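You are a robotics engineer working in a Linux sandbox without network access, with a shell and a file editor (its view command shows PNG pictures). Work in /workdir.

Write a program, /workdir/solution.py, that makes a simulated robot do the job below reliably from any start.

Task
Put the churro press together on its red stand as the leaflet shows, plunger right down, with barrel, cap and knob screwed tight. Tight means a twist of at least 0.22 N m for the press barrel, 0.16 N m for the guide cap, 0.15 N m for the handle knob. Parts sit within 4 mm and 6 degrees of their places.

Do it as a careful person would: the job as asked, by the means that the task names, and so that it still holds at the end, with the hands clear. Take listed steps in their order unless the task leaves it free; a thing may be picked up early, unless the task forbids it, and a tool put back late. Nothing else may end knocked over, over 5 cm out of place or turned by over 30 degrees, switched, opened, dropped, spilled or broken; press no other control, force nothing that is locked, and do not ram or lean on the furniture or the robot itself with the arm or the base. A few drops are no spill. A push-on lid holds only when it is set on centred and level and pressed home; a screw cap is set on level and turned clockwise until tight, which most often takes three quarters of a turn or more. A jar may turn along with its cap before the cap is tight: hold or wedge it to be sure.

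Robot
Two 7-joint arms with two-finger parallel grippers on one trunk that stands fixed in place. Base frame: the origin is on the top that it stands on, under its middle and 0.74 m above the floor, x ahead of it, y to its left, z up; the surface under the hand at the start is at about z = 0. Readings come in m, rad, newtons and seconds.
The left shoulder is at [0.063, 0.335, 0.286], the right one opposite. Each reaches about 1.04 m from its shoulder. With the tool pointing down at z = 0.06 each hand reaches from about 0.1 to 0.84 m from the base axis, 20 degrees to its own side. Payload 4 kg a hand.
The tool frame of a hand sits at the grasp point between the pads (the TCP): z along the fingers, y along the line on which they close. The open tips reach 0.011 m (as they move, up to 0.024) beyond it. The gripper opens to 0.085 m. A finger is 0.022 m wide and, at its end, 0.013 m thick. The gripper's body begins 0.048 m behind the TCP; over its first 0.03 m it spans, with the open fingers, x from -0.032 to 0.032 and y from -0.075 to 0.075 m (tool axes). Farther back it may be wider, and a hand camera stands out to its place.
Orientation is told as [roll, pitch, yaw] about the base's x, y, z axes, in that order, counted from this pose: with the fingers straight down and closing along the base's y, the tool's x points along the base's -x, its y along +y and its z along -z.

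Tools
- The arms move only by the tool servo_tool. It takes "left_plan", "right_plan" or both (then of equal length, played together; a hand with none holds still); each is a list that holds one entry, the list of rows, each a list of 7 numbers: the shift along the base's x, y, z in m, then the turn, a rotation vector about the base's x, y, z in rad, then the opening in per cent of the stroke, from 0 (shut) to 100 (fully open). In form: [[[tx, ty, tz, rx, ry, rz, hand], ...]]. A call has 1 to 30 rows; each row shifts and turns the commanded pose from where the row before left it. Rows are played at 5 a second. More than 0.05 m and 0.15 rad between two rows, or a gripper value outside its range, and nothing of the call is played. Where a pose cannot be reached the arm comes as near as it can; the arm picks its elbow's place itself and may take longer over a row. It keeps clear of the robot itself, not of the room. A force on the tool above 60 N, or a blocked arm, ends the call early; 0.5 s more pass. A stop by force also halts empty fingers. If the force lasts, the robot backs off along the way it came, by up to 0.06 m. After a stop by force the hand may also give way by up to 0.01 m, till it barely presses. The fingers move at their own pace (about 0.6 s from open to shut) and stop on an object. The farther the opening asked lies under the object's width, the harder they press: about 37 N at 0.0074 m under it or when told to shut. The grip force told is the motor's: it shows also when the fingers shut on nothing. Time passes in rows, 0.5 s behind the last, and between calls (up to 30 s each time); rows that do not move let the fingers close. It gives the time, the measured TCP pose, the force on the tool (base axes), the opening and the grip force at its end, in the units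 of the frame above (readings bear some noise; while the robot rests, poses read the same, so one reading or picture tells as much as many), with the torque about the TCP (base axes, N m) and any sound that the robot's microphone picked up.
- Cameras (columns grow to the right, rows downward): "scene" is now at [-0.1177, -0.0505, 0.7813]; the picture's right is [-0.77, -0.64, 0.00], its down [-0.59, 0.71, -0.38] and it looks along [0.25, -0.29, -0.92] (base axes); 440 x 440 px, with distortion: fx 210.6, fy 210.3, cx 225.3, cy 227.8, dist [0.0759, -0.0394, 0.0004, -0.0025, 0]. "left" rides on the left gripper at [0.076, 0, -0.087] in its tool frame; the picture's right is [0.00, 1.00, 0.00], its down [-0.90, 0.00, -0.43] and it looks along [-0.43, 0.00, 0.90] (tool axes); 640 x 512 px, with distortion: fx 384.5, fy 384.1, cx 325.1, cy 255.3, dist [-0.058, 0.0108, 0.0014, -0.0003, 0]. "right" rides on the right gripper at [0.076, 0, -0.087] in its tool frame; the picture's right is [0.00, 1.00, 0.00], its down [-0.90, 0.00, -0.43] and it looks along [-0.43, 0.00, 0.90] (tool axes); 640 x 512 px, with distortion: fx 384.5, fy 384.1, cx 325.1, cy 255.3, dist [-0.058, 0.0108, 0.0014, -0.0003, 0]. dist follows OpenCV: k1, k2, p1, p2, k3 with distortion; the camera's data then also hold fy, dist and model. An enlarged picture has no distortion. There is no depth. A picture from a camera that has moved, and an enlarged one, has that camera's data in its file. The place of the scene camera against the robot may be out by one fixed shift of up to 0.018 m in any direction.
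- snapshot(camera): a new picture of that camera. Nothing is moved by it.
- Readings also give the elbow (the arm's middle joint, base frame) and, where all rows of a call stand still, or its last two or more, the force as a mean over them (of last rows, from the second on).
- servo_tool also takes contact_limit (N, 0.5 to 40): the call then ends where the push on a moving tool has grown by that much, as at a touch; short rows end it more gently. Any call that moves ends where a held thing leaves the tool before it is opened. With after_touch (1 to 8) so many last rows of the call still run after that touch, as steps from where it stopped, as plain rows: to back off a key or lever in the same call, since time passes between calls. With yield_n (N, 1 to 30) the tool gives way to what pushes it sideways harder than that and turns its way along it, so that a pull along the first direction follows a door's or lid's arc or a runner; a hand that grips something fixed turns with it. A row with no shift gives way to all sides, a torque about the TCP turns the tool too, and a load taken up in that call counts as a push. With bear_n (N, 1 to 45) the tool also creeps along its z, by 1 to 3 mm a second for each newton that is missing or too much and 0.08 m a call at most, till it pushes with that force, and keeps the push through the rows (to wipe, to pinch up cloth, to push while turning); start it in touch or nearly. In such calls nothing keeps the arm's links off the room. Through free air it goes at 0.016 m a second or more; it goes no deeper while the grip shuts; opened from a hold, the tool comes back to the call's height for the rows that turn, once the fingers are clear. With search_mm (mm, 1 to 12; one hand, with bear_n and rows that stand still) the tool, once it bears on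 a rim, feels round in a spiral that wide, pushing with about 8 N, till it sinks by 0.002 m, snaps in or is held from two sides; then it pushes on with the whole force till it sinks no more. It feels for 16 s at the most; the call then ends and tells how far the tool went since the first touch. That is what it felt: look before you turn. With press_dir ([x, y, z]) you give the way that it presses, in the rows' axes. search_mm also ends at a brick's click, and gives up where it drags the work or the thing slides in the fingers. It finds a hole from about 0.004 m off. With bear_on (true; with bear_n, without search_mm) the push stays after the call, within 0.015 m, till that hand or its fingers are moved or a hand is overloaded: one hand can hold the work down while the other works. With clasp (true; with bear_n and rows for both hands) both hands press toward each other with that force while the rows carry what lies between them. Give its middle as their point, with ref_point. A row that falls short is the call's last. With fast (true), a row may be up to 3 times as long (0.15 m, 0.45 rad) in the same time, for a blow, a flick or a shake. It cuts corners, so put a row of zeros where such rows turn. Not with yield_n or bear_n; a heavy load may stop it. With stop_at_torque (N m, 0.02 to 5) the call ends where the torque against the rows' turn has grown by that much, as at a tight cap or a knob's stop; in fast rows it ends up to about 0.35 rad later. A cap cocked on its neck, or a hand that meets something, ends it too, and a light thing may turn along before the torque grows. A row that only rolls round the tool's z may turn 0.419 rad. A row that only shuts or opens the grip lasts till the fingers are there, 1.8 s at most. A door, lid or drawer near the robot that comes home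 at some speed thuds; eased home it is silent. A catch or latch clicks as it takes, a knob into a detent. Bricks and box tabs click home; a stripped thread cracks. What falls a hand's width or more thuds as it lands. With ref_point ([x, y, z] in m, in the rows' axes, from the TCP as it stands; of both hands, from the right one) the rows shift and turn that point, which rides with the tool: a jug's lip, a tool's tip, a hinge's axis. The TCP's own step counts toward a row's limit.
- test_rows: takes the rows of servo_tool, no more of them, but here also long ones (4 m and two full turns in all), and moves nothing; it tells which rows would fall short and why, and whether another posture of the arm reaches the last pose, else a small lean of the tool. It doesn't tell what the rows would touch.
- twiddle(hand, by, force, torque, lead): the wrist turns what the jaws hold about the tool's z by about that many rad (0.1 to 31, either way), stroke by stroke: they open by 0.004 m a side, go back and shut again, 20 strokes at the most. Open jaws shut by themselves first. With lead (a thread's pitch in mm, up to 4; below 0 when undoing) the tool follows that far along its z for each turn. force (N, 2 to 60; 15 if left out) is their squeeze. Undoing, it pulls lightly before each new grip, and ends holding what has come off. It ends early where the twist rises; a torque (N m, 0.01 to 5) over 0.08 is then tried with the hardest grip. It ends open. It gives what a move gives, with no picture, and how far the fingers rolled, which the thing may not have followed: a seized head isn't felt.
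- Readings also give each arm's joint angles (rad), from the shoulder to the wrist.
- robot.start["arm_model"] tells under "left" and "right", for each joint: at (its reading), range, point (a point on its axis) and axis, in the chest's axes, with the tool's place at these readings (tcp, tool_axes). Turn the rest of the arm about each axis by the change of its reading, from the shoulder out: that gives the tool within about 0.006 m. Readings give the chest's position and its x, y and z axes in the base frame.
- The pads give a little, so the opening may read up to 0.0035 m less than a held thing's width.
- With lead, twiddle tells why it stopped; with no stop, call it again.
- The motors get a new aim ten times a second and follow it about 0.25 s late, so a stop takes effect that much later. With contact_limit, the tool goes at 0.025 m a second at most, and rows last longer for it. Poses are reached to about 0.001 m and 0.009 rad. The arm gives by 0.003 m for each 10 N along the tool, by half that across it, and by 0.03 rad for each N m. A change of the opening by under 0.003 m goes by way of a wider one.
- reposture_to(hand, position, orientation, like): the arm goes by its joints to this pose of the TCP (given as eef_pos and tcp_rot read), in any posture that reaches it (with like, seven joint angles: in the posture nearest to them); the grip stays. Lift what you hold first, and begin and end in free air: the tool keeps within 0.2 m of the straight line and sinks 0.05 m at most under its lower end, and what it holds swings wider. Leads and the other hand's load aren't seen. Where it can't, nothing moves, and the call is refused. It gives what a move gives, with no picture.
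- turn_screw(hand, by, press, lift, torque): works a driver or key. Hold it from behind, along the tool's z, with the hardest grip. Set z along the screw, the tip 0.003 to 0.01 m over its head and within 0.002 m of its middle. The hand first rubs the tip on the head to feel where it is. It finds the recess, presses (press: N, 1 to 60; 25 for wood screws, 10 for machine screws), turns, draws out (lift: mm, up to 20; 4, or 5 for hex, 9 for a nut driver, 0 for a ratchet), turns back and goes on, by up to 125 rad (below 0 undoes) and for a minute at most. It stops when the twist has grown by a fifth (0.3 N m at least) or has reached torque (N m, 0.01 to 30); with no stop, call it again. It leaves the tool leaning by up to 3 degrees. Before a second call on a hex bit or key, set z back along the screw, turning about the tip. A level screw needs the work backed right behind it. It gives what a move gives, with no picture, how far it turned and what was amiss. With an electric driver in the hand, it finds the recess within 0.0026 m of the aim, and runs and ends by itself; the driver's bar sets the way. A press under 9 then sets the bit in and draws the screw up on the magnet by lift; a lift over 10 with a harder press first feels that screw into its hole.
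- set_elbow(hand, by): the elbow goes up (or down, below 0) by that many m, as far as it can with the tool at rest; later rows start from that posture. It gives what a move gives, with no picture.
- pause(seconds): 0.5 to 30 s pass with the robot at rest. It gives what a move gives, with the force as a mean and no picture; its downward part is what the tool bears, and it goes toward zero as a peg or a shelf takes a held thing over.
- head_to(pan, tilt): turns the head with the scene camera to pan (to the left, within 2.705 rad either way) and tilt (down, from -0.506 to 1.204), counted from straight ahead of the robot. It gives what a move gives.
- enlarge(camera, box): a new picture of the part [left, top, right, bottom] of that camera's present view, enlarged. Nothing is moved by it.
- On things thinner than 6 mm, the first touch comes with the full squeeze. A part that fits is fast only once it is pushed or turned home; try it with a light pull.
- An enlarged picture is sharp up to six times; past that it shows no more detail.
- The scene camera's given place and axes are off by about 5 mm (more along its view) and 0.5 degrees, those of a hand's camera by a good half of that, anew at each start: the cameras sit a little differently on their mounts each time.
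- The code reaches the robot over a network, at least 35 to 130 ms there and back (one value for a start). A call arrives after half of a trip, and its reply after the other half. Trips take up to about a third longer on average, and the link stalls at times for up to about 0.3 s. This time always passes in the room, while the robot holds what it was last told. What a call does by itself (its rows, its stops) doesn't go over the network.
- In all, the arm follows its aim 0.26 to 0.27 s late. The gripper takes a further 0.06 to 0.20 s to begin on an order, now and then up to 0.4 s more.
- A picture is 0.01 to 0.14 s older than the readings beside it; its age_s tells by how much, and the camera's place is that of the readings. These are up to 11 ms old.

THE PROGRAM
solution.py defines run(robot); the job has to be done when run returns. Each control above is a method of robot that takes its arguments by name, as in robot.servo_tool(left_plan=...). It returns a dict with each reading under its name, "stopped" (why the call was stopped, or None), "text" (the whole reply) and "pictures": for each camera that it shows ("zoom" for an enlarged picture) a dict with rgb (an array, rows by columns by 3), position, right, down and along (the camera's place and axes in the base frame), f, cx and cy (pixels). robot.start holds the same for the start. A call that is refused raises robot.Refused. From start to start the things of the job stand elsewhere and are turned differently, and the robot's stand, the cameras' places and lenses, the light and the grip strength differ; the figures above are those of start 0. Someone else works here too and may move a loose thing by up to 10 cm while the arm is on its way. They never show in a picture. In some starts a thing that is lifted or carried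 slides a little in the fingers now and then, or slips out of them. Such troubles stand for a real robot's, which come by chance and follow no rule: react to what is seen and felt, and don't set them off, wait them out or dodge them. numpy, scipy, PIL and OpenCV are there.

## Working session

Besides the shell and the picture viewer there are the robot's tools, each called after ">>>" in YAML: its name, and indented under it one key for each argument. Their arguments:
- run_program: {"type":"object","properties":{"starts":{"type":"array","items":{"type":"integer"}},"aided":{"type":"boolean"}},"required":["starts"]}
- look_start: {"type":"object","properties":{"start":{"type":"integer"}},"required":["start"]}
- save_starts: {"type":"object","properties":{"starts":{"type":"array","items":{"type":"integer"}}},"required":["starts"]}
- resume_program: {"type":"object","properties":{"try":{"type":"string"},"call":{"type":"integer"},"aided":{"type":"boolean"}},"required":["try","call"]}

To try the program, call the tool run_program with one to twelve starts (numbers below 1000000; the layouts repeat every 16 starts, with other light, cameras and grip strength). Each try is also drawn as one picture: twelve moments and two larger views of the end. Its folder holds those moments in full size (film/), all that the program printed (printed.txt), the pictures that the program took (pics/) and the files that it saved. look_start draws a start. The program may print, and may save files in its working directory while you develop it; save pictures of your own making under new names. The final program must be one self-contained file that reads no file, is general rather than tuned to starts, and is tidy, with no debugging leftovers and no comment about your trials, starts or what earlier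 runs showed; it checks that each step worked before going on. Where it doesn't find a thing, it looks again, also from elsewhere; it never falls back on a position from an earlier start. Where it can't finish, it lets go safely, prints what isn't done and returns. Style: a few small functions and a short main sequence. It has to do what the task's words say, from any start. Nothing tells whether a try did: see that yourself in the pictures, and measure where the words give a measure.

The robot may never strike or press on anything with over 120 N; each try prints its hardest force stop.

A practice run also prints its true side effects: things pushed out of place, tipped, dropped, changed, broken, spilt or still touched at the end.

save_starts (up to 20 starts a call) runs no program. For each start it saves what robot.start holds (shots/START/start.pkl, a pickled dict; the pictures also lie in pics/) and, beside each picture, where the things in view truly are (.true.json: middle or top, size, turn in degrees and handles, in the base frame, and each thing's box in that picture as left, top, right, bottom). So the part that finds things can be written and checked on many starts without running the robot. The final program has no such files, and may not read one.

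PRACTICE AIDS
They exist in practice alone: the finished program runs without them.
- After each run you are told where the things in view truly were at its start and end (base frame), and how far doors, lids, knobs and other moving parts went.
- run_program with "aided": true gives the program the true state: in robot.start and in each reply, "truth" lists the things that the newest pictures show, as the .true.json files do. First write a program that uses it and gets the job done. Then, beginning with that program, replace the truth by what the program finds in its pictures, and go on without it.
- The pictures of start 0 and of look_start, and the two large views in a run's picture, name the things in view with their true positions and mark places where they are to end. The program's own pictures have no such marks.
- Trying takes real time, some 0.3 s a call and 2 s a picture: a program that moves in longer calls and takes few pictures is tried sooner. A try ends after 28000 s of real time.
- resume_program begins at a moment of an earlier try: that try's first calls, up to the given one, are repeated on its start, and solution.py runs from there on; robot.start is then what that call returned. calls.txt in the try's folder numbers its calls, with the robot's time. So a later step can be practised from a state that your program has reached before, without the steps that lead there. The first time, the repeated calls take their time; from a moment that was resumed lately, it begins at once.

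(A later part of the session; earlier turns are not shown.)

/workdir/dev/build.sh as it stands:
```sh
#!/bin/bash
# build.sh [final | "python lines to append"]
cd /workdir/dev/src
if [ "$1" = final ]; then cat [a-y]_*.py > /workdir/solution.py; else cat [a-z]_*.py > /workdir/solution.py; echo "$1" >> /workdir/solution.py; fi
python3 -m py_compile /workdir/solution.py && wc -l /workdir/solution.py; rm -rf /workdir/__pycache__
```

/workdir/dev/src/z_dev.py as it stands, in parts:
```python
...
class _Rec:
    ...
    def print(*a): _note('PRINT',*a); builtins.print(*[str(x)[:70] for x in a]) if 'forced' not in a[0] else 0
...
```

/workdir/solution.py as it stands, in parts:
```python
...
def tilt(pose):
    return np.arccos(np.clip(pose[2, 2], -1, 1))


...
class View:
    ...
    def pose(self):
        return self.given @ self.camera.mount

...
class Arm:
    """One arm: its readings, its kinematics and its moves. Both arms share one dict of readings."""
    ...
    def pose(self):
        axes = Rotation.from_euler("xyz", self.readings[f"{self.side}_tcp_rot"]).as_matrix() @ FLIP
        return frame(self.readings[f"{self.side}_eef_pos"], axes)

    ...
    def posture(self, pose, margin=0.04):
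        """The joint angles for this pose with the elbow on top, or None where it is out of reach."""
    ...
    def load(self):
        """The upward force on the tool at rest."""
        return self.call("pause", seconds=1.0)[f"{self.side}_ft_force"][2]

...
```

>>> resume_program:
  try: "041_start20028"
  call: 261

```text
start 20028: the program ran to its end; ended at 564 s after 8 calls; force stops 0; side effects: none; picture: runs/043_start20028/film.png
truly, at the start (base frame, m): star nozzle middle [0.149, -0.723, 0.025], turned 166.0 degrees; plunger middle [0.008, -0.508, 0.083], turned 168.0 degrees; cross handle middle [0.331, -0.574, 0.01], turned -103.0 degrees; press barrel middle [0.026, -0.653, 0.058], turned -148.0 degrees; guide cap middle [0.266, -0.357, 0.015], turned 43.0 degrees; nozzle rest middle [0.248, -0.69, 0.017], turned 90.0 degrees; hibiscus mould middle [0.238, -0.027, 0.053], turned 90.0 degrees; pineapple mould middle [0.238, -0.079, 0.053], turned 90.0 degrees; mamey mould middle [0.238, -0.131, 0.053], turned 90.0 degrees; lime mould middle [0.238, -0.183, 0.053], turned 90.0 degrees; lime mould middle [0.158, -0.027, 0.053], turned 90.0 degrees
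truly, at the end (base frame, m): star nozzle middle [0.178, -0.596, 0.029], turned 167.0 degrees; plunger middle [0.008, -0.508, 0.083], turned 168.0 degrees; cross handle middle [0.331, -0.574, 0.01], turned -103.0 degrees; press barrel middle [0.026, -0.653, 0.058], turned -148.0 degrees; guide cap middle [0.266, -0.357, 0.015], turned 43.0 degrees; handle knob middle [0.185, -0.414, 0.015], turned 152.0 degrees; nozzle rest middle [0.248, -0.69, 0.017], turned 90.0 degrees
[[-3.05 -2.2  -3.05  0.03 -3.05 -2.04 -3.05]
 [ 3.05  2.2   3.05  2.53  3.05  2.04  3.05]]
[ 0.11 -0.66  0.4 ] slant 25 [-1.1   0.36  0.33  1.22  0.05  1.99 -2.74] [-1.31  0.36  0.    1.21  0.12  1.99 -2.85] 0.0 []
[ 0.11 -0.66  0.42] slant 25 [-0.98  0.38  0.55  1.16  0.01  2.05 -2.66] None 0.0 ['right hand out of reach, approached as far as the arm can: row 2 (row 2: joint 6 at its end (1 is at the shoulder); short by 0.004 m and 0.0 rad)']
[ 0.11 -0.66  0.42] slant 25 [-0.97  0.37  0.55  1.16  0.01  2.05 -2.66] None 0.0 ['right hand out of reach, approached as far as the arm can: row 1 (row 1: joint 6 at its end (1 is at the shoulder); short by 0.012 m and 0.0 rad)']
[ 0.11 -0.66  0.42] slant 25 [-0.95  0.37  0.59  1.16  0.    2.05 -2.65] None 0.0 ['right hand out of reach, approached as far as the arm can: row 1 (row 1: joint 6 at its end (1 is at the shoulder); short by 0.013 m and 0.0 rad)']
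[ 0.11 -0.66  0.43] slant 25 [-0.95  0.37  0.59  1.15  0.    2.05 -2.65] None 0.0 ['right hand out of reach, approached as far as the arm can: row 1 (row 1: joint 6 at its end (1 is at the shoulder); short by 0.012 m and 0.0 rad)']
[ 0.11 -0.66  0.43] slant 24 [-0.92  0.37  0.63  1.16 -0.01  2.05 -2.63] None 0.0 ['right hand out of reach, approached as far as the arm can: row 1 (row 1: joint 6 at its end (1 is at the shoulder); short by 0.012 m and 0.017 rad)']
[ 0.11 -0.66  0.43] slant 24 [-0.92  0.37  0.63  1.15 -0.    2.05 -2.64] None 0.0 ['right hand out of reach, approached as far as the arm can: row 1 (row 1: joint 6 at its end (1 is at the shoulder); short by 0.012 m and 0.017 rad)']
[ 0.11 -0.66  0.43] slant 23 [-0.91  0.36  0.64  1.16 -0.    2.05 -2.64] None 0.0 ['right hand out of reach, approached as far as the arm can: row 1 (row 1: joint 6 at its end (1 is at the shoulder); short by 0.011 m and 0.017 rad)']
[ 0.11 -0.66  0.44] slant 23 [-0.8   0.37  0.82  1.16 -0.04  2.05 -2.57] None 0.0 ['right hand out of reach, approached as far as the arm can: row 1 (row 1: joint 6 at its end (1 is at the shoulder); short by 0.008 m and 0.035 rad)']
```

```bash
cd /workdir; dev/build.sh final; cat >> solution.py <<'E'

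import pickle as _pk
def run(robot):
    np.set_printoptions(suppress=True,precision=2,linewidth=200)
    st=_pk.load(open('/workdir/dev/resume_033_start184.pkl','rb'))['start']
    rd={**st,**{k:v for k,v in robot.start.items() if v is not None}}
    h=Arm(robot,'right',rd); h.opening=0
    print(h.pose[:3,3].round(3),rd['right_tcp_rot'],'slant',round(180-np.degrees(tilt(h.pose))),np.array(rd['right_joint angles']),h.posture(h.pose,0),rd['right_width'],[l[:200] for l in rd['text'].split('\n') if 'reach' in l or 'stopped in' in l])
E
```

```text
1489 /workdir/solution.py
```

>>> resume_program:
  try: "041_start20028"
  call: 262

```text
start 20028: the program ran to its end; ended at 561 s after 0 calls; force stops 0; side effects: none; picture: runs/044_start20028/film.png
truly, at the start (base frame, m): star nozzle middle [0.149, -0.723, 0.025], turned 166.0 degrees; plunger middle [0.008, -0.508, 0.083], turned 168.0 degrees; cross handle middle [0.331, -0.574, 0.01], turned -103.0 degrees; press barrel middle [0.026, -0.653, 0.058], turned -148.0 degrees; guide cap middle [0.266, -0.357, 0.015], turned 43.0 degrees; nozzle rest middle [0.248, -0.69, 0.017], turned 90.0 degrees; hibiscus mould middle [0.238, -0.027, 0.053], turned 90.0 degrees; pineapple mould middle [0.238, -0.079, 0.053], turned 90.0 degrees; mamey mould middle [0.238, -0.131, 0.053], turned 90.0 degrees; lime mould middle [0.238, -0.183, 0.053], turned 90.0 degrees; lime mould middle [0.158, -0.027, 0.053], turned 90.0 degrees
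truly, at the end (base frame, m): plunger middle [0.008, -0.508, 0.083], turned 168.0 degrees; cross handle middle [0.331, -0.574, 0.01], turned -103.0 degrees; press barrel middle [0.026, -0.653, 0.058], turned -148.0 degrees; guide cap middle [0.266, -0.357, 0.015], turned 43.0 degrees; nozzle rest middle [0.248, -0.69, 0.017], turned 90.0 degrees; hopper middle [0.243, -0.99, 0.048], turned 90.0 degrees
[ 0.15 -0.75  0.4 ] [-0.337, -0.538, -2.251] slant 36 [-0.53  1.32  2.57  1.36 -0.97  2.05 -3.06] [-0.96  0.34  0.    1.34  0.59  1.67  1.76] 0.0 ['right hand out of reach, approached as far as the arm can: row 17 (row 17: joint 6, 7 at its end (1 is at the shoulder); short by 0.009 m and 0.122 rad)']
```

>>> resume_program:
  try: "041_start20028"
  call: 373

```text
start 20028: the program ran to its end; ended at 792 s after 0 calls; force stops 0; side effects: none; picture: runs/045_start20028/film.png
truly, at the start (base frame, m): star nozzle middle [0.149, -0.723, 0.025], turned 166.0 degrees; plunger middle [0.008, -0.508, 0.083], turned 168.0 degrees; cross handle middle [0.331, -0.574, 0.01], turned -103.0 degrees; press barrel middle [0.026, -0.653, 0.058], turned -148.0 degrees; guide cap middle [0.266, -0.357, 0.015], turned 43.0 degrees; nozzle rest middle [0.248, -0.69, 0.017], turned 90.0 degrees; hibiscus mould middle [0.238, -0.027, 0.053], turned 90.0 degrees; pineapple mould middle [0.238, -0.079, 0.053], turned 90.0 degrees; mamey mould middle [0.238, -0.131, 0.053], turned 90.0 degrees; lime mould middle [0.238, -0.183, 0.053], turned 90.0 degrees; lime mould middle [0.158, -0.027, 0.053], turned 90.0 degrees
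truly, at the end (base frame, m): plunger middle [0.008, -0.508, 0.083], turned 168.0 degrees; cross handle middle [0.331, -0.574, 0.01], turned -103.0 degrees; press barrel middle [0.026, -0.653, 0.058], turned -148.0 degrees; guide cap middle [0.266, -0.357, 0.015], turned 43.0 degrees
[ 0.08 -0.74  0.4 ] [-0.007, 1.135, -0.005] slant 65 [-0.88  0.54  0.09  1.41  0.87  1.89 -2.2 ] [-0.94  0.54  0.    1.41  0.89  1.92 -2.22] 0.0 []
```

>>> resume_program:
  try: "041_start20028"
  call: 374

```text
start 20028: the program ran to its end; ended at 799 s after 0 calls; force stops 0; side effects: none; picture: runs/046_start20028/film.png
truly, at the start (base frame, m): star nozzle middle [0.149, -0.723, 0.025], turned 166.0 degrees; plunger middle [0.008, -0.508, 0.083], turned 168.0 degrees; cross handle middle [0.331, -0.574, 0.01], turned -103.0 degrees; press barrel middle [0.026, -0.653, 0.058], turned -148.0 degrees; guide cap middle [0.266, -0.357, 0.015], turned 43.0 degrees; nozzle rest middle [0.248, -0.69, 0.017], turned 90.0 degrees; hibiscus mould middle [0.238, -0.027, 0.053], turned 90.0 degrees; pineapple mould middle [0.238, -0.079, 0.053], turned 90.0 degrees; mamey mould middle [0.238, -0.131, 0.053], turned 90.0 degrees; lime mould middle [0.238, -0.183, 0.053], turned 90.0 degrees; lime mould middle [0.158, -0.027, 0.053], turned 90.0 degrees
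truly, at the end (base frame, m): plunger middle [0.008, -0.508, 0.083], turned 168.0 degrees; cross handle middle [0.331, -0.574, 0.01], turned -103.0 degrees; press barrel middle [0.026, -0.653, 0.058], turned -148.0 degrees; guide cap middle [0.266, -0.357, 0.015], turned 43.0 degrees; nozzle rest middle [0.248, -0.69, 0.017], turned 90.0 degrees
[ 0.07 -0.76  0.4 ] [-0.082, -0.902, -2.506] slant 52 [-0.53  1.5   2.72  1.74 -1.08  1.75 -3.06] [-0.94  0.2   0.    1.73  0.91  1.43  1.3 ] 0.0 []
```

```bash
cd /workdir; cat dev/mcmove.py; cat dev/mc.py | head -60
```

```text
import sys; sys.path.insert(0,'/workdir/dev')
from mc import *
rng=np.random.default_rng(int(sys.argv[1])); res=defaultdict(Counter); t00=time.time(); fails=[]
for n in list(W)*30:
    if time.time()-t00>float(sys.argv[2]): break
    for k in map(int,sys.argv[3]):
        setup(n,k); p=P[k]; pts=np.vstack([b.points(p.name),b.clutter])
        for _ in range(100):
            pose=S.shifted(W[n][1][p.name],rng.uniform(0.05,0.1)*S.level(rng.uniform(0,7))); c=pose[:3,3]
            pose=S.turned(pose,S.spin(S.UP,rng.uniform(-.3,.3)),c)
            low=pts.copy(); low[:,2]=0.01; low=low[pts[:,2]<0.12]
            R=0.065 if k==4 else p.width/2+(0.004 if k==0 else 0.017 if k==2 else 0.012 if k==3 else 0)
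            gap=(S.distance(S.SHAPES['handle'],pose,low).min() if k==4 else np.linalg.norm((low-c)[:,:2],axis=1).min()-R)
            if gap>0.008 and np.linalg.norm((b.spots-c)[:,:2],axis=1).min()<0.045: break
        else: continue
        trail,ok=solve(k,pose); res[p.name][tuple(trail) if ok else 'FAIL']+=1
        if not ok: fails.append((n,k,0,pose)); print(n,p.name,c[:2].round(3),'r',round(1e3*np.linalg.norm((c-h.shoulder)[:2])),'bearing',round(np.degrees(h.bearing(c))),'to press',round(1e3*np.linalg.norm((c-b.on_axis(0))[:2])),'gap',round(gap*1e3),flush=True)
for key in res: print(key,dict(res[key].most_common()))
pickle.dump(fails,open(f'/tmp/fails{sys.argv[1]}.pkl','wb'))
import sys; sys.path.insert(0,'/workdir/dev')
from off import *
from collections import Counter,defaultdict
np.set_printoptions(suppress=True,linewidth=200)
class R: pass
R.start=pickle.load(open(sorted(glob.glob('/workdir/shots/*/start.pkl'))[0],'rb'))
b=S.Bench(R); h=b.hand
W=pickle.load(open('/workdir/dev/worlds2.pkl','rb')); P=[S.NOZZLE,S.BARREL,S.PLUNGER,S.CAP,S.HANDLE,S.KNOB]
def setup(n,k):
    st,loose,cl,sp=W[n]; b.press={'stand':st}; b.loose=dict(loose); b.clutter=cl; b.spots=sp
    for p in P[:k]: b.loose.pop(p.name); b.press[p.name]=S.frame(b.on_axis(p.home),S.spin(S.UP,S.heading(b.stand[:3,0])-0.6))
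def random_pose(rng,n,k,tipped):
    p=P[k]; home=W[n][1][p.name][:3,3]*(1,1,0); pts=np.vstack([b.points(p.name),b.clutter])
    for _ in range(200):
        c=home+rng.uniform(0,1)**3*(b.on_axis(0)-home)+rng.uniform(0,0.1)*S.level(rng.uniform(0,7))
        pose=S.shifted(S.laid(p.name,S.spin(S.UP,rng.uniform(0,7))@S.spin(S.X,np.radians(tipped))),c)
        if S.distance(S.SHAPES[p.name],pose,pts).min()>0.003 and np.linalg.norm((b.spots-c)[:,:2],axis=1).min()<0.045 and S.distance(S.SHAPES['stand'],b.stand,S.placed(pose,S.SKINS[p.name])).min()>0.001 and np.linalg.norm((c-h.shoulder)[:2])>0.07: return pose
def solve(k,pose):
    p=P[k]; trail=[]
    for r in range(5):
        b.loose[p.name]=pose
        if S.choose_grasp(b,p) is not None: return trail,True
        if p.name not in S.TURNING: return trail,False
        q=S.replace(p,width=S.TURNING[p.name][0],grip=0.01)
        try: g,goal=S.plan_turn(b,q)
        except S.Failed: return trail,False
        t=round(np.degrees(S.tilt(goal))); trail.append(t)
        settle={'cap':0 if t<=66 else 127 if t<170 else t,'nozzle':63 if t==75 else t,'knob':67 if t==80 else t}.get(p.name,t)
        pose=goal if settle==t else S.shifted(S.laid(p.name,S.spin(S.UP,S.heading(goal[:3,2]))@S.spin(S.Y,np.radians(settle))),S.placed(goal,S.SKINS[p.name]).mean(0)*(1,1,0))
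    return trail,False
if __name__=='__main__':
    rng=np.random.default_rng(int(sys.argv[1])); res=defaultdict(Counter); tm=defaultdict(list); fails=[]; t00=time.time()
    for n in list(W)*9:
        if time.time()-t00>float(sys.argv[2]): break
        for k in map(int,sys.argv[3]):
            p=P[k]
            for tipped in (0,)+S.RESTING_TILTS[p.name]:
                setup(n,k); pose=random_pose(rng,n,k,tipped)
                if pose is None: continue
                t0=time.time(); trail,ok=solve(k,pose); tm[p.name,tipped].append(time.time()-t0)
                res[p.name,tipped][(tuple(trail) if ok else ('FAIL',*trail))]+=1
                if not ok: fails.append((n,k,tipped,pose))
    for key in res: print(key,dict(res[key].most_common()),'t mean/max',np.mean(tm[key]).round(1),np.max(tm[key]).round(1))
    pickle.dump(fails,open(f'/tmp/fails{sys.argv[1]}.pkl','wb'))
```

```bash
cd /workdir; ls dev dev/src; cat dev/build.sh; cat /tmp/ed.py; cat dev/src/c_arm.py
```

```text
dev:
brief.sh
build.sh
cal.pkl
final_v1.py
kin.py
last.sh
lib0.py
mc.py
mc2.py
mcmove.py
meas.py
mkresume.py
mont.py
notes.sh
off.py
plan16.py
reg.py
resume_028_start153.pkl
resume_028_start156.pkl
resume_033_start184.pkl
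resume_033_start185.pkl
src
worlds.pkl
worlds2.pkl

dev/src:
a_geom.py
b_vision.py
c_arm.py
d_bench.py
e_job.py
z_dev.py
#!/bin/bash
# build.sh [final | "python lines to append"]
cd /workdir/dev/src
if [ "$1" = final ]; then cat [a-y]_*.py > /workdir/solution.py; else cat [a-z]_*.py > /workdir/solution.py; echo "$1" >> /workdir/solution.py; fi
python3 -m py_compile /workdir/solution.py && wc -l /workdir/solution.py; rm -rf /workdir/__pycache__
def rep(f, a, b):
    p='/workdir/dev/src/'+f; s=open(p).read(); assert s.count(a)==1,(f,a,s.count(a)); open(p,'w').write(s.replace(a,b))


# ---------------------------------------------------------------- arms

STROKE = 0.085
BEHIND = 0.3  # the wrist and the elbow, however it swings, stay within this far behind the shoulder
FLIP = np.diag([-1.0, 1.0, -1.0])


def pointing(direction, lean=0.0):
    """Tool axes with the fingers down, the camera toward `direction` and the wrist leaning that way."""
    return spin(UP, direction) @ spin(Y, lean) @ np.diag([1.0, -1.0, -1.0])


class Arm:
    """One arm: its readings, its kinematics and its moves. Both arms share one dict of readings."""

    def __init__(self, robot, side, readings):
        self.robot, self.side, self.readings = robot, side, readings
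        self.camera, self.opening = Camera(), STROKE
        model, chain, joints = readings["arm_model"][side], np.eye(4), []
        chest = frame(readings["chest position"], np.array(readings["chest axes"]).T)
        for angle, point, axis in zip(model["at"], np.array(model["point"]), unit(np.array(model["axis"]))):
            joints.append((placed(chest @ chain, point), (chest @ chain)[:3, :3] @ axis))
            chain = chain @ turned(np.eye(4), spin(axis, -angle), point)
        self.upright = chest @ chain @ frame(model["tcp"], np.array(model["tool_axes"]).T)
        self.shoulder = np.append(joints[0][0][:2], joints[1][0][2])
        self.links = np.diff([joints[i][0][2] for i in (1, 3, 5)] + [self.upright[2, 3]])
        self.signs = np.sign([axis.sum() for _, axis in joints])
        self.limits = np.array(model["range"]).T

    @property
    def pose(self):
        axes = Rotation.from_euler("xyz", self.readings[f"{self.side}_tcp_rot"]).as_matrix() @ FLIP
        return frame(self.readings[f"{self.side}_eef_pos"], axes)

    @property
    def width(self):
        return self.readings[f"{self.side}_width"]

    def bearing(self, point):
        return heading(point - self.shoulder)

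    def lookout(self, bearing, out, height):
        return frame(self.shoulder * (1, 1, 0) + out * level(bearing) + height * UP, pointing(bearing))

    def posture(self, pose, margin=0.04):
        """The joint angles for this pose with the elbow on top, or None where it is out of reach."""
        upper, fore, hand = self.links
        wrist = pose[:3, 3] - hand * pose[:3, 2] - self.shoulder
        span = np.linalg.norm(wrist)
        if not upper - fore < span < upper + fore:
            return None
        elbow = np.arccos((span**2 - upper**2 - fore**2) / (2 * upper * fore))
        spread = np.arccos((upper**2 + span**2 - fore**2) / (2 * upper * span))
        if min(wrist[0], upper * np.cos(np.arccos(wrist[0] / span) + 0.85 * spread)) < -BEHIND:
            return None
        lift = np.arccos(wrist[2] / span) - spread
        rest = (spin(UP, heading(wrist)) @ spin(Y, lift + elbow)).T @ pose[:3, :3] @ self.upright[:3, :3].T
        roll, bend, twist = heading(rest[:, 2]), tilt(rest), np.arctan2(rest[2, 1], -rest[2, 0])
        if abs(roll) > 2.1:
            roll, bend, twist = roll + np.pi, -bend, twist + np.pi
        angles = wrap(np.array([heading(wrist), lift, 0, elbow, roll, bend, twist]) * self.signs)
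        return angles if ((angles > self.limits[0] + margin) & (angles < self.limits[1] - margin)).all() else None

    def can_follow(self, poses):
        """Whether the arm reaches these poses one after the other, without turning a joint over."""
        postures = [self.posture(pose) for pose in poses]
        return all(angles is not None for angles in postures) and (np.abs(np.diff(postures, axis=0)) < 1).all()

    def path(self, start, goal, shares):
        """Poses on the way from start to goal, swinging round the arm's own base."""
        ends = []
        for pose in (start, goal):
            out, bearing = pose[:3, 3] - self.shoulder, self.bearing(pose[:3, 3])
            ends.append((np.array([bearing, np.hypot(*out[:2]), out[2]]), spin(UP, -bearing) @ pose[:3, :3]))
        (a, axes), (b, last_axes) = ends
        turn, poses = turn_between(axes, last_axes), []
        for share in shares:
            bearing, out, rise = a + (b - a) * share
            place = self.shoulder + out * level(bearing) + rise * UP
            poses.append(frame(place, spin(UP, bearing) @ spin(turn, share) @ axes))
        return poses

    def call(self, tool, **arguments):
        reply = getattr(self.robot, tool)(**arguments)
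        self.readings.update(reply)
        return reply

    def play(self, steps, **options):
        """Plays steps of shift and turn; returns why they were stopped, or None."""
        rows = [[*map(float, step), float(100 * self.opening / STROKE)] for step in steps]
        for first in range(0, len(rows), 30):
            stopped = self.call("servo_tool", **{f"{self.side}_plan": [rows[first : first + 30]]}, **options)["stopped"]
            if stopped:
                return stopped
        return None

    def steps_to(self, goal, shares):
        poses = self.path(self.pose, goal, shares)
        return np.array([np.r_[b[:3, 3] - a[:3, 3], turn_between(a, b)] for a, b in zip(poses, poses[1:])])

    def move(self, goal, pace=(0.045, 0.14), **options):
        """A smooth move through free air; `pace` is the longest shift and turn of a row."""
        for _ in range(3):
            steps = np.linalg.norm(self.steps_to(goal, np.linspace(0, 1, 21)).reshape(-1, 2, 3), axis=-1)
            count = int(np.ceil((steps.max(0) / pace).max() * 20 * np.pi / 2 + 1e-6))
            steps = self.steps_to(goal, (1 - np.cos(np.linspace(0, np.pi, count + 1))) / 2)
            stopped = self.play(steps, **options)
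            if stopped:
                raise Failed(f"a move was stopped: {stopped}")
            off, askew = np.linalg.norm([goal[:3, 3] - self.pose[:3, 3], turn_between(self.pose, goal)], axis=1)
            if off < 0.004 and askew < 0.03:
                return
        raise Failed(f"the {self.side} hand does not reach {goal[:3, 3].round(3)}")

    def centre(self, goal, point=np.zeros(3)):
        """Small shifts till a point that rides with the tool is where the goal puts it."""
        for _ in range(4):
            error = placed(goal, point) - placed(self.pose, point)
            if np.linalg.norm(error * (1, 1, 0.3)) < 0.35 * MM:
                return
            self.play([np.r_[0.65 * error, 0, 0, 0]])

    def feel(self, shift, force, step=1.5 * MM):
        """A slow straight move that ends at a touch; returns whether it touched."""
        count = int(np.ceil(np.linalg.norm(shift) / step + 1e-6))
        return bool(self.play([np.r_[shift / count, 0, 0, 0]] * count, contact_limit=force))

    def grip(self, opening):
        self.opening = min(opening, STROKE)
        self.play(np.zeros((3, 6)))

    def load(self):
        """The upward force on the tool at rest."""
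        return self.call("pause", seconds=1.0)[f"{self.side}_ft_force"][2]

    def swing(self, goal):
        """Goes to a pose high in free air by the joints, which also sets the elbow back on top."""
        angles = self.posture(goal)
        if angles is None:
            raise Failed(f"the {self.side} hand does not reach {goal[:3, 3].round(3)}")
        turn = Rotation.from_matrix(goal[:3, :3] @ FLIP).as_euler("xyz")
        pose = {"position": goal[:3, 3].tolist(), "orientation": turn.tolist(), "like": angles.tolist()}
        try:
            stopped = self.call("reposture_to", hand=self.side, **pose)["stopped"]
        except self.robot.Refused:
            return self.move(goal)
        if stopped:
            raise Failed(f"a move was stopped: {stopped}")

    def look(self, fixed=()):
        self.play(np.zeros((1, 6)))
        picture = self.call("snapshot", camera=self.side)["pictures"][self.side]
        return View(picture, self.pose, self.width, self.camera, fixed)
```

```bash
cd /workdir; cat dev/src/d_bench.py
```

```text
# ---------------------------------------------------------------- the bench

HIGH = 0.40  # the hand is over everything at this height
ROOM = 0.02  # the gap that the hand keeps on its way
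SURE = 0.27  # the least score at which a thing counts as seen
WIDEST = np.radians(100)  # the arm looks round this far to either side
END_FOR_END = frame(0.115 * UP, FLIP)  # the barrel looks the same either way up
LOOSE = ("nozzle", "barrel", "plunger", "cap", "handle", "knob", "rest")
SLIDES = dict.fromkeys(("barrel", "plunger"), np.arange(0, 0.033, 0.008))  # long parts may slide and still be held


def raised(pose, share=1.0):
    return shifted(pose, share * max(HIGH - pose[2, 3], 0) * UP)


def slid(name, pose):
    return [shifted(pose, -slide * UP) for slide in SLIDES.get(name, [0])]


def clearance(tool, width, points, held=None):
    """The least gap, up to 0.05 m, from the hand and its load to the points; one to the table counts fourfold."""
    bodies, gaps = [(hand_shape(width), tool)], [0.05]
    if held:
        bodies += [(SHAPES[held[0]], pose) for pose in slid(held[0], tool @ held[1])]
    for shape, pose in bodies:
        corners = placed(pose, np.vstack([solid.corners for solid in shape]))
        near = points[((points > corners.min(0) - 0.05) & (points < corners.max(0) + 0.05)).all(1)]
        gaps += [4 * corners[:, 2].min(), distance(shape, pose, near).min(initial=1)]
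    return min(gaps)


class Bench:
    """The two arms and what is known of the table: the loose things, the press so far and other clutter."""

    def __init__(self, robot):
        readings = dict(robot.start)
        arms = [Arm(robot, side, readings) for side in ("left", "right")]
        self.hand, self.helper = arms if readings["pictures"]["scene"]["along"][1] > 0 else arms[::-1]
        self.loose, self.press, self.clutter, self.spots = {}, {}, np.zeros((0, 3)), []
        self.held = None  # the part's name and its pose in the tool's frame
        self.last_rest = np.eye(4)  # the pose in which the part in work was last picked up or put down
        self.blocked = []  # the grasps on the way to which the hand touched something
        self.way_back = []  # the poses by which the other hand leaves the press

    @property
    def stand(self):
        return self.press["stand"]

    def on_axis(self, height):
        return self.stand[:3, 3] + height * UP

    def look(self):
        return self.hand.look([(SHAPES[name], pose) for name, pose in self.press.items()])

    def things(self):
        bases = [("arm base", frame(arm.shoulder * (1, 1, 0))) for arm in (self.hand, self.helper)]
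        return [*self.loose.items(), *self.press.items(), *bases]

    def points(self, *without):
        return np.vstack([placed(pose, SKINS[name]) for name, pose in self.things() if name not in without])

    def route(self, goal):
        """The lowest way up, across and down that the arm can follow and that keeps clear of everything."""
        hand, points = self.hand, np.vstack([self.points(), self.clutter])

        def room(poses):
            if not hand.can_follow(poses):
                return -1
            return min(clearance(pose, max(hand.width, hand.opening), points, self.held) for pose in poses)

        def column(pose):
            return [shifted(pose, rise * UP) for rise in np.arange(0, max(HIGH - pose[2, 3], 0.01), 0.03)]

        ups, downs = column(hand.pose), column(goal)
        rooms = [[room([pose]) for pose in poses] for poses in (ups, downs)]
        enough, best, way = min(ROOM, *map(max, rooms)) - 0.003, -0.005, None
        for i, j in sorted(itertools.product(range(len(ups)), range(len(downs))), key=sum):
            if best < enough and best + 0.002 < min(rooms[0][i], rooms[1][j]):
                gap = room(hand.path(ups[i], downs[j], np.linspace(0, 1, 19)))
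                if gap > best:
                    best, way = gap, [ups[i]] * (i > 0) + [downs[j]] * (j > 0) + [goal]
        return way

    def follow(self, way):
        for pose in way:
            self.hand.move(pose, (0.025, 0.1) if self.held else (0.045, 0.14))

    def hoist(self, goal):
        """Goes straight up, across by the joints, and straight down to the goal."""
        self.follow([raised(self.hand.pose)])
        self.hand.swing(raised(goal))
        self.follow([goal])

    def travel(self, goal):
        way = self.route(goal)
        if way:
            self.follow(way)
        else:
            self.hoist(goal)

    def overlook(self, bearing, out):
        """Brings the open hand high over the table, with the elbow on top."""
        goal, self.hand.opening = self.hand.lookout(np.clip(bearing, -WIDEST, WIDEST), out, HIGH), STROKE
        if self.press and self.hand.pose[2, 3] < HIGH - 0.01:
            self.travel(goal)
        self.hand.swing(goal)


# ---------------------------------------------------------------- looking


def sweep(bench, out):
    """Pictures of the table all round the working arm; the farther out, the less they go toward the other arm."""
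    hand, views = bench.hand, []
    bearings = np.radians(np.linspace(110, 150 * (out - 0.36) - 70, 6)) * np.sign(hand.shoulder[1])
    bench.overlook(bearings[0], out)
    for bearing in bearings:
        hand.move(hand.lookout(bearing, out, HIGH))
        views.append(bench.look())
    return views


def close_views(bench, place):
    """Pictures of a place from three sides, from as near as the hand safely gets."""
    hand, points, views = bench.hand, np.vstack([bench.points(), bench.clutter]), []
    for turn in (1.2, 0, -1.2):
        direction = hand.bearing(place) + turn
        for height, back in itertools.product(np.arange(0.2, HIGH + 0.01, 0.05), (0.06, 0.12)):
            pose = frame(place * (1, 1, 0) + back * level(direction) + height * UP, pointing(direction))
            usable = height > place[2] + 0.1 and abs(hand.bearing(pose[:3, 3])) < WIDEST and hand.can_follow([pose])
            if usable and clearance(pose, STROKE, points) > 2 * ROOM:
                bench.travel(pose)
                views.append(bench.look())
                break
    return views


def measure_stand(bench, views):
    """Finds the stand, then measures it and the camera's mount together in close pictures."""
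    hand, mount_slack = bench.hand, [3 * MM] * 3 + [0.006] * 3
    plate, sure = find("stand", views, hand.shoulder + 0.1 * X, 0.5)
    if sure < SURE / 2:
        return False
    tries = []
    for quarter in range(4):
        pose = turned(plate, spin(UP, quarter * np.pi / 2), placed(plate, SHAPES["stand"][0].middle))
        hand.camera.mount = np.eye(4)
        pose, support = fit("stand", pose, views, reaches=(12, 5, 4, 3, 2), mount_slack=mount_slack)
        tries.append((best_views(support), pose, hand.camera.mount))
    _, pose, hand.camera.mount = max(tries, key=lambda item: item[0])
    bearing = hand.bearing(pose[:3, 3])
    hand.move(frame(pose[:3, 3] + HIGH * UP, pointing(bearing + 1.4)))
    for turn in (1.4, 0, -1.4):
        hand.move(frame(pose[:3, 3] + 0.23 * UP, pointing(bearing + turn)))
        views.append(hand.look())
    hand.move(frame(pose[:3, 3] + HIGH * UP, pointing(bearing)))
    pose, support = fit("stand", pose, views, reaches=(16, 5, 4, 3, 2, 2, 1.5), mount_slack=mount_slack)
    if support[-3:].min() > 0.4:
        bench.press["stand"] = pose
    return bool(bench.press)


def survey(bench):
    """Parks the other arm, then finds the stand, the loose things and the clutter round them."""
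    for out, swap in ((0.36, False), (0.46, False), (0.36, True)):
        if swap:
            bench.hand, bench.helper = bench.helper, bench.hand
        bench.helper.swing(bench.helper.lookout(0, 0.36, HIGH))
        views = sweep(bench, out)
        if measure_stand(bench, views):
            break
    else:
        raise Failed("the stand was not found")
    for name in LOOSE:
        pose, sure = find(name, views[:-3], bench.stand[:3, 3], 0.4)
        if sure > SURE:
            bench.loose[name] = resting(name, [pose], views[:-3])[0]
    known = [(SHAPES[name], pose) for name, pose in bench.things()]
    bench.clutter, bench.spots = (mapped(views, known, bench.stand[:3, 3]) for mapped in (clutter, level_spots))


def update(bench, views):
    """Follows the standing things in new pictures; returns the names of those that were seen."""
    seen = set()
    for name, pose in bench.loose.items():
        if max(view.shows(placed(pose, SKINS[name])).mean() for view in views) < 0.5:
            continue
        found, sure = judged(name, pose, views)
        if sure < SURE:
            found, sure = find(name, views, pose[:3, 3], 0.14)
        if sure > SURE:
            bench.loose[name] = found
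            seen.add(name)
    return seen


def search(bench, part):
    """Looks all round for a part that may lie anyhow or be lodged on the press, and measures it from close by."""
    name, attitudes = part.name, standing(part.name) + fallen(part.name)
    lodged = [shifted(pose, z * UP) for pose in standing(name) for z in np.arange(part.rest, part.entry + 0.004, 0.007)]

    def guesses(views, centre, radius):
        on_table = candidates(name, attitudes, views, coloured_tiles(name, views, centre, radius), 8)
        return on_table + candidates(name, lodged, views, [bench.on_axis(0)], 3)

    bench.loose.pop(name, None)
    for out in (0.36, 0.46, 0.56, 0.31, 0.41, 0.51):
        views = sweep(bench, out)
        update(bench, views)
        rough, sure = resting(name, guesses(views, bench.on_axis(0), 0.5), views)
        if sure > SURE / 2:
            middle = placed(rough, SKINS[name]).mean(0)
            views = close_views(bench, middle) or views
            pose, sure = resting(name, [rough, *guesses(views, middle, 0.04)], views)
            if sure < 1.6 * SURE:
                others = candidates(name, propped(name), views, [middle * (1, 1, 0)], 8)
                other, surer = best_of(name, others, views, ANYHOW)
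                pose, sure = (other, surer) if surer > sure + 0.06 else (pose, sure)
            if sure > 1.2 * SURE:
                ends = [pose, pose @ END_FOR_END] if name == "barrel" else [pose]
                stood = bench.last_rest[:3, 3] * (1, 1, 0)  # a toppled barrel has its foot nearer to here
                bench.loose[name] = min(ends, key=lambda end: np.linalg.norm(end[:3, 3] - stood))
                return
    raise Lost(f"the {name} is nowhere to be seen")


def seen_again(bench, name):
    """Looks for a thing from over its last place."""
    hand, place = bench.hand, bench.loose[name][:3, 3]
    bench.overlook(hand.bearing(place), np.clip(np.linalg.norm((place - hand.shoulder)[:2]) + 0.08, 0.28, 0.46))
    return name in update(bench, [bench.look()])
```

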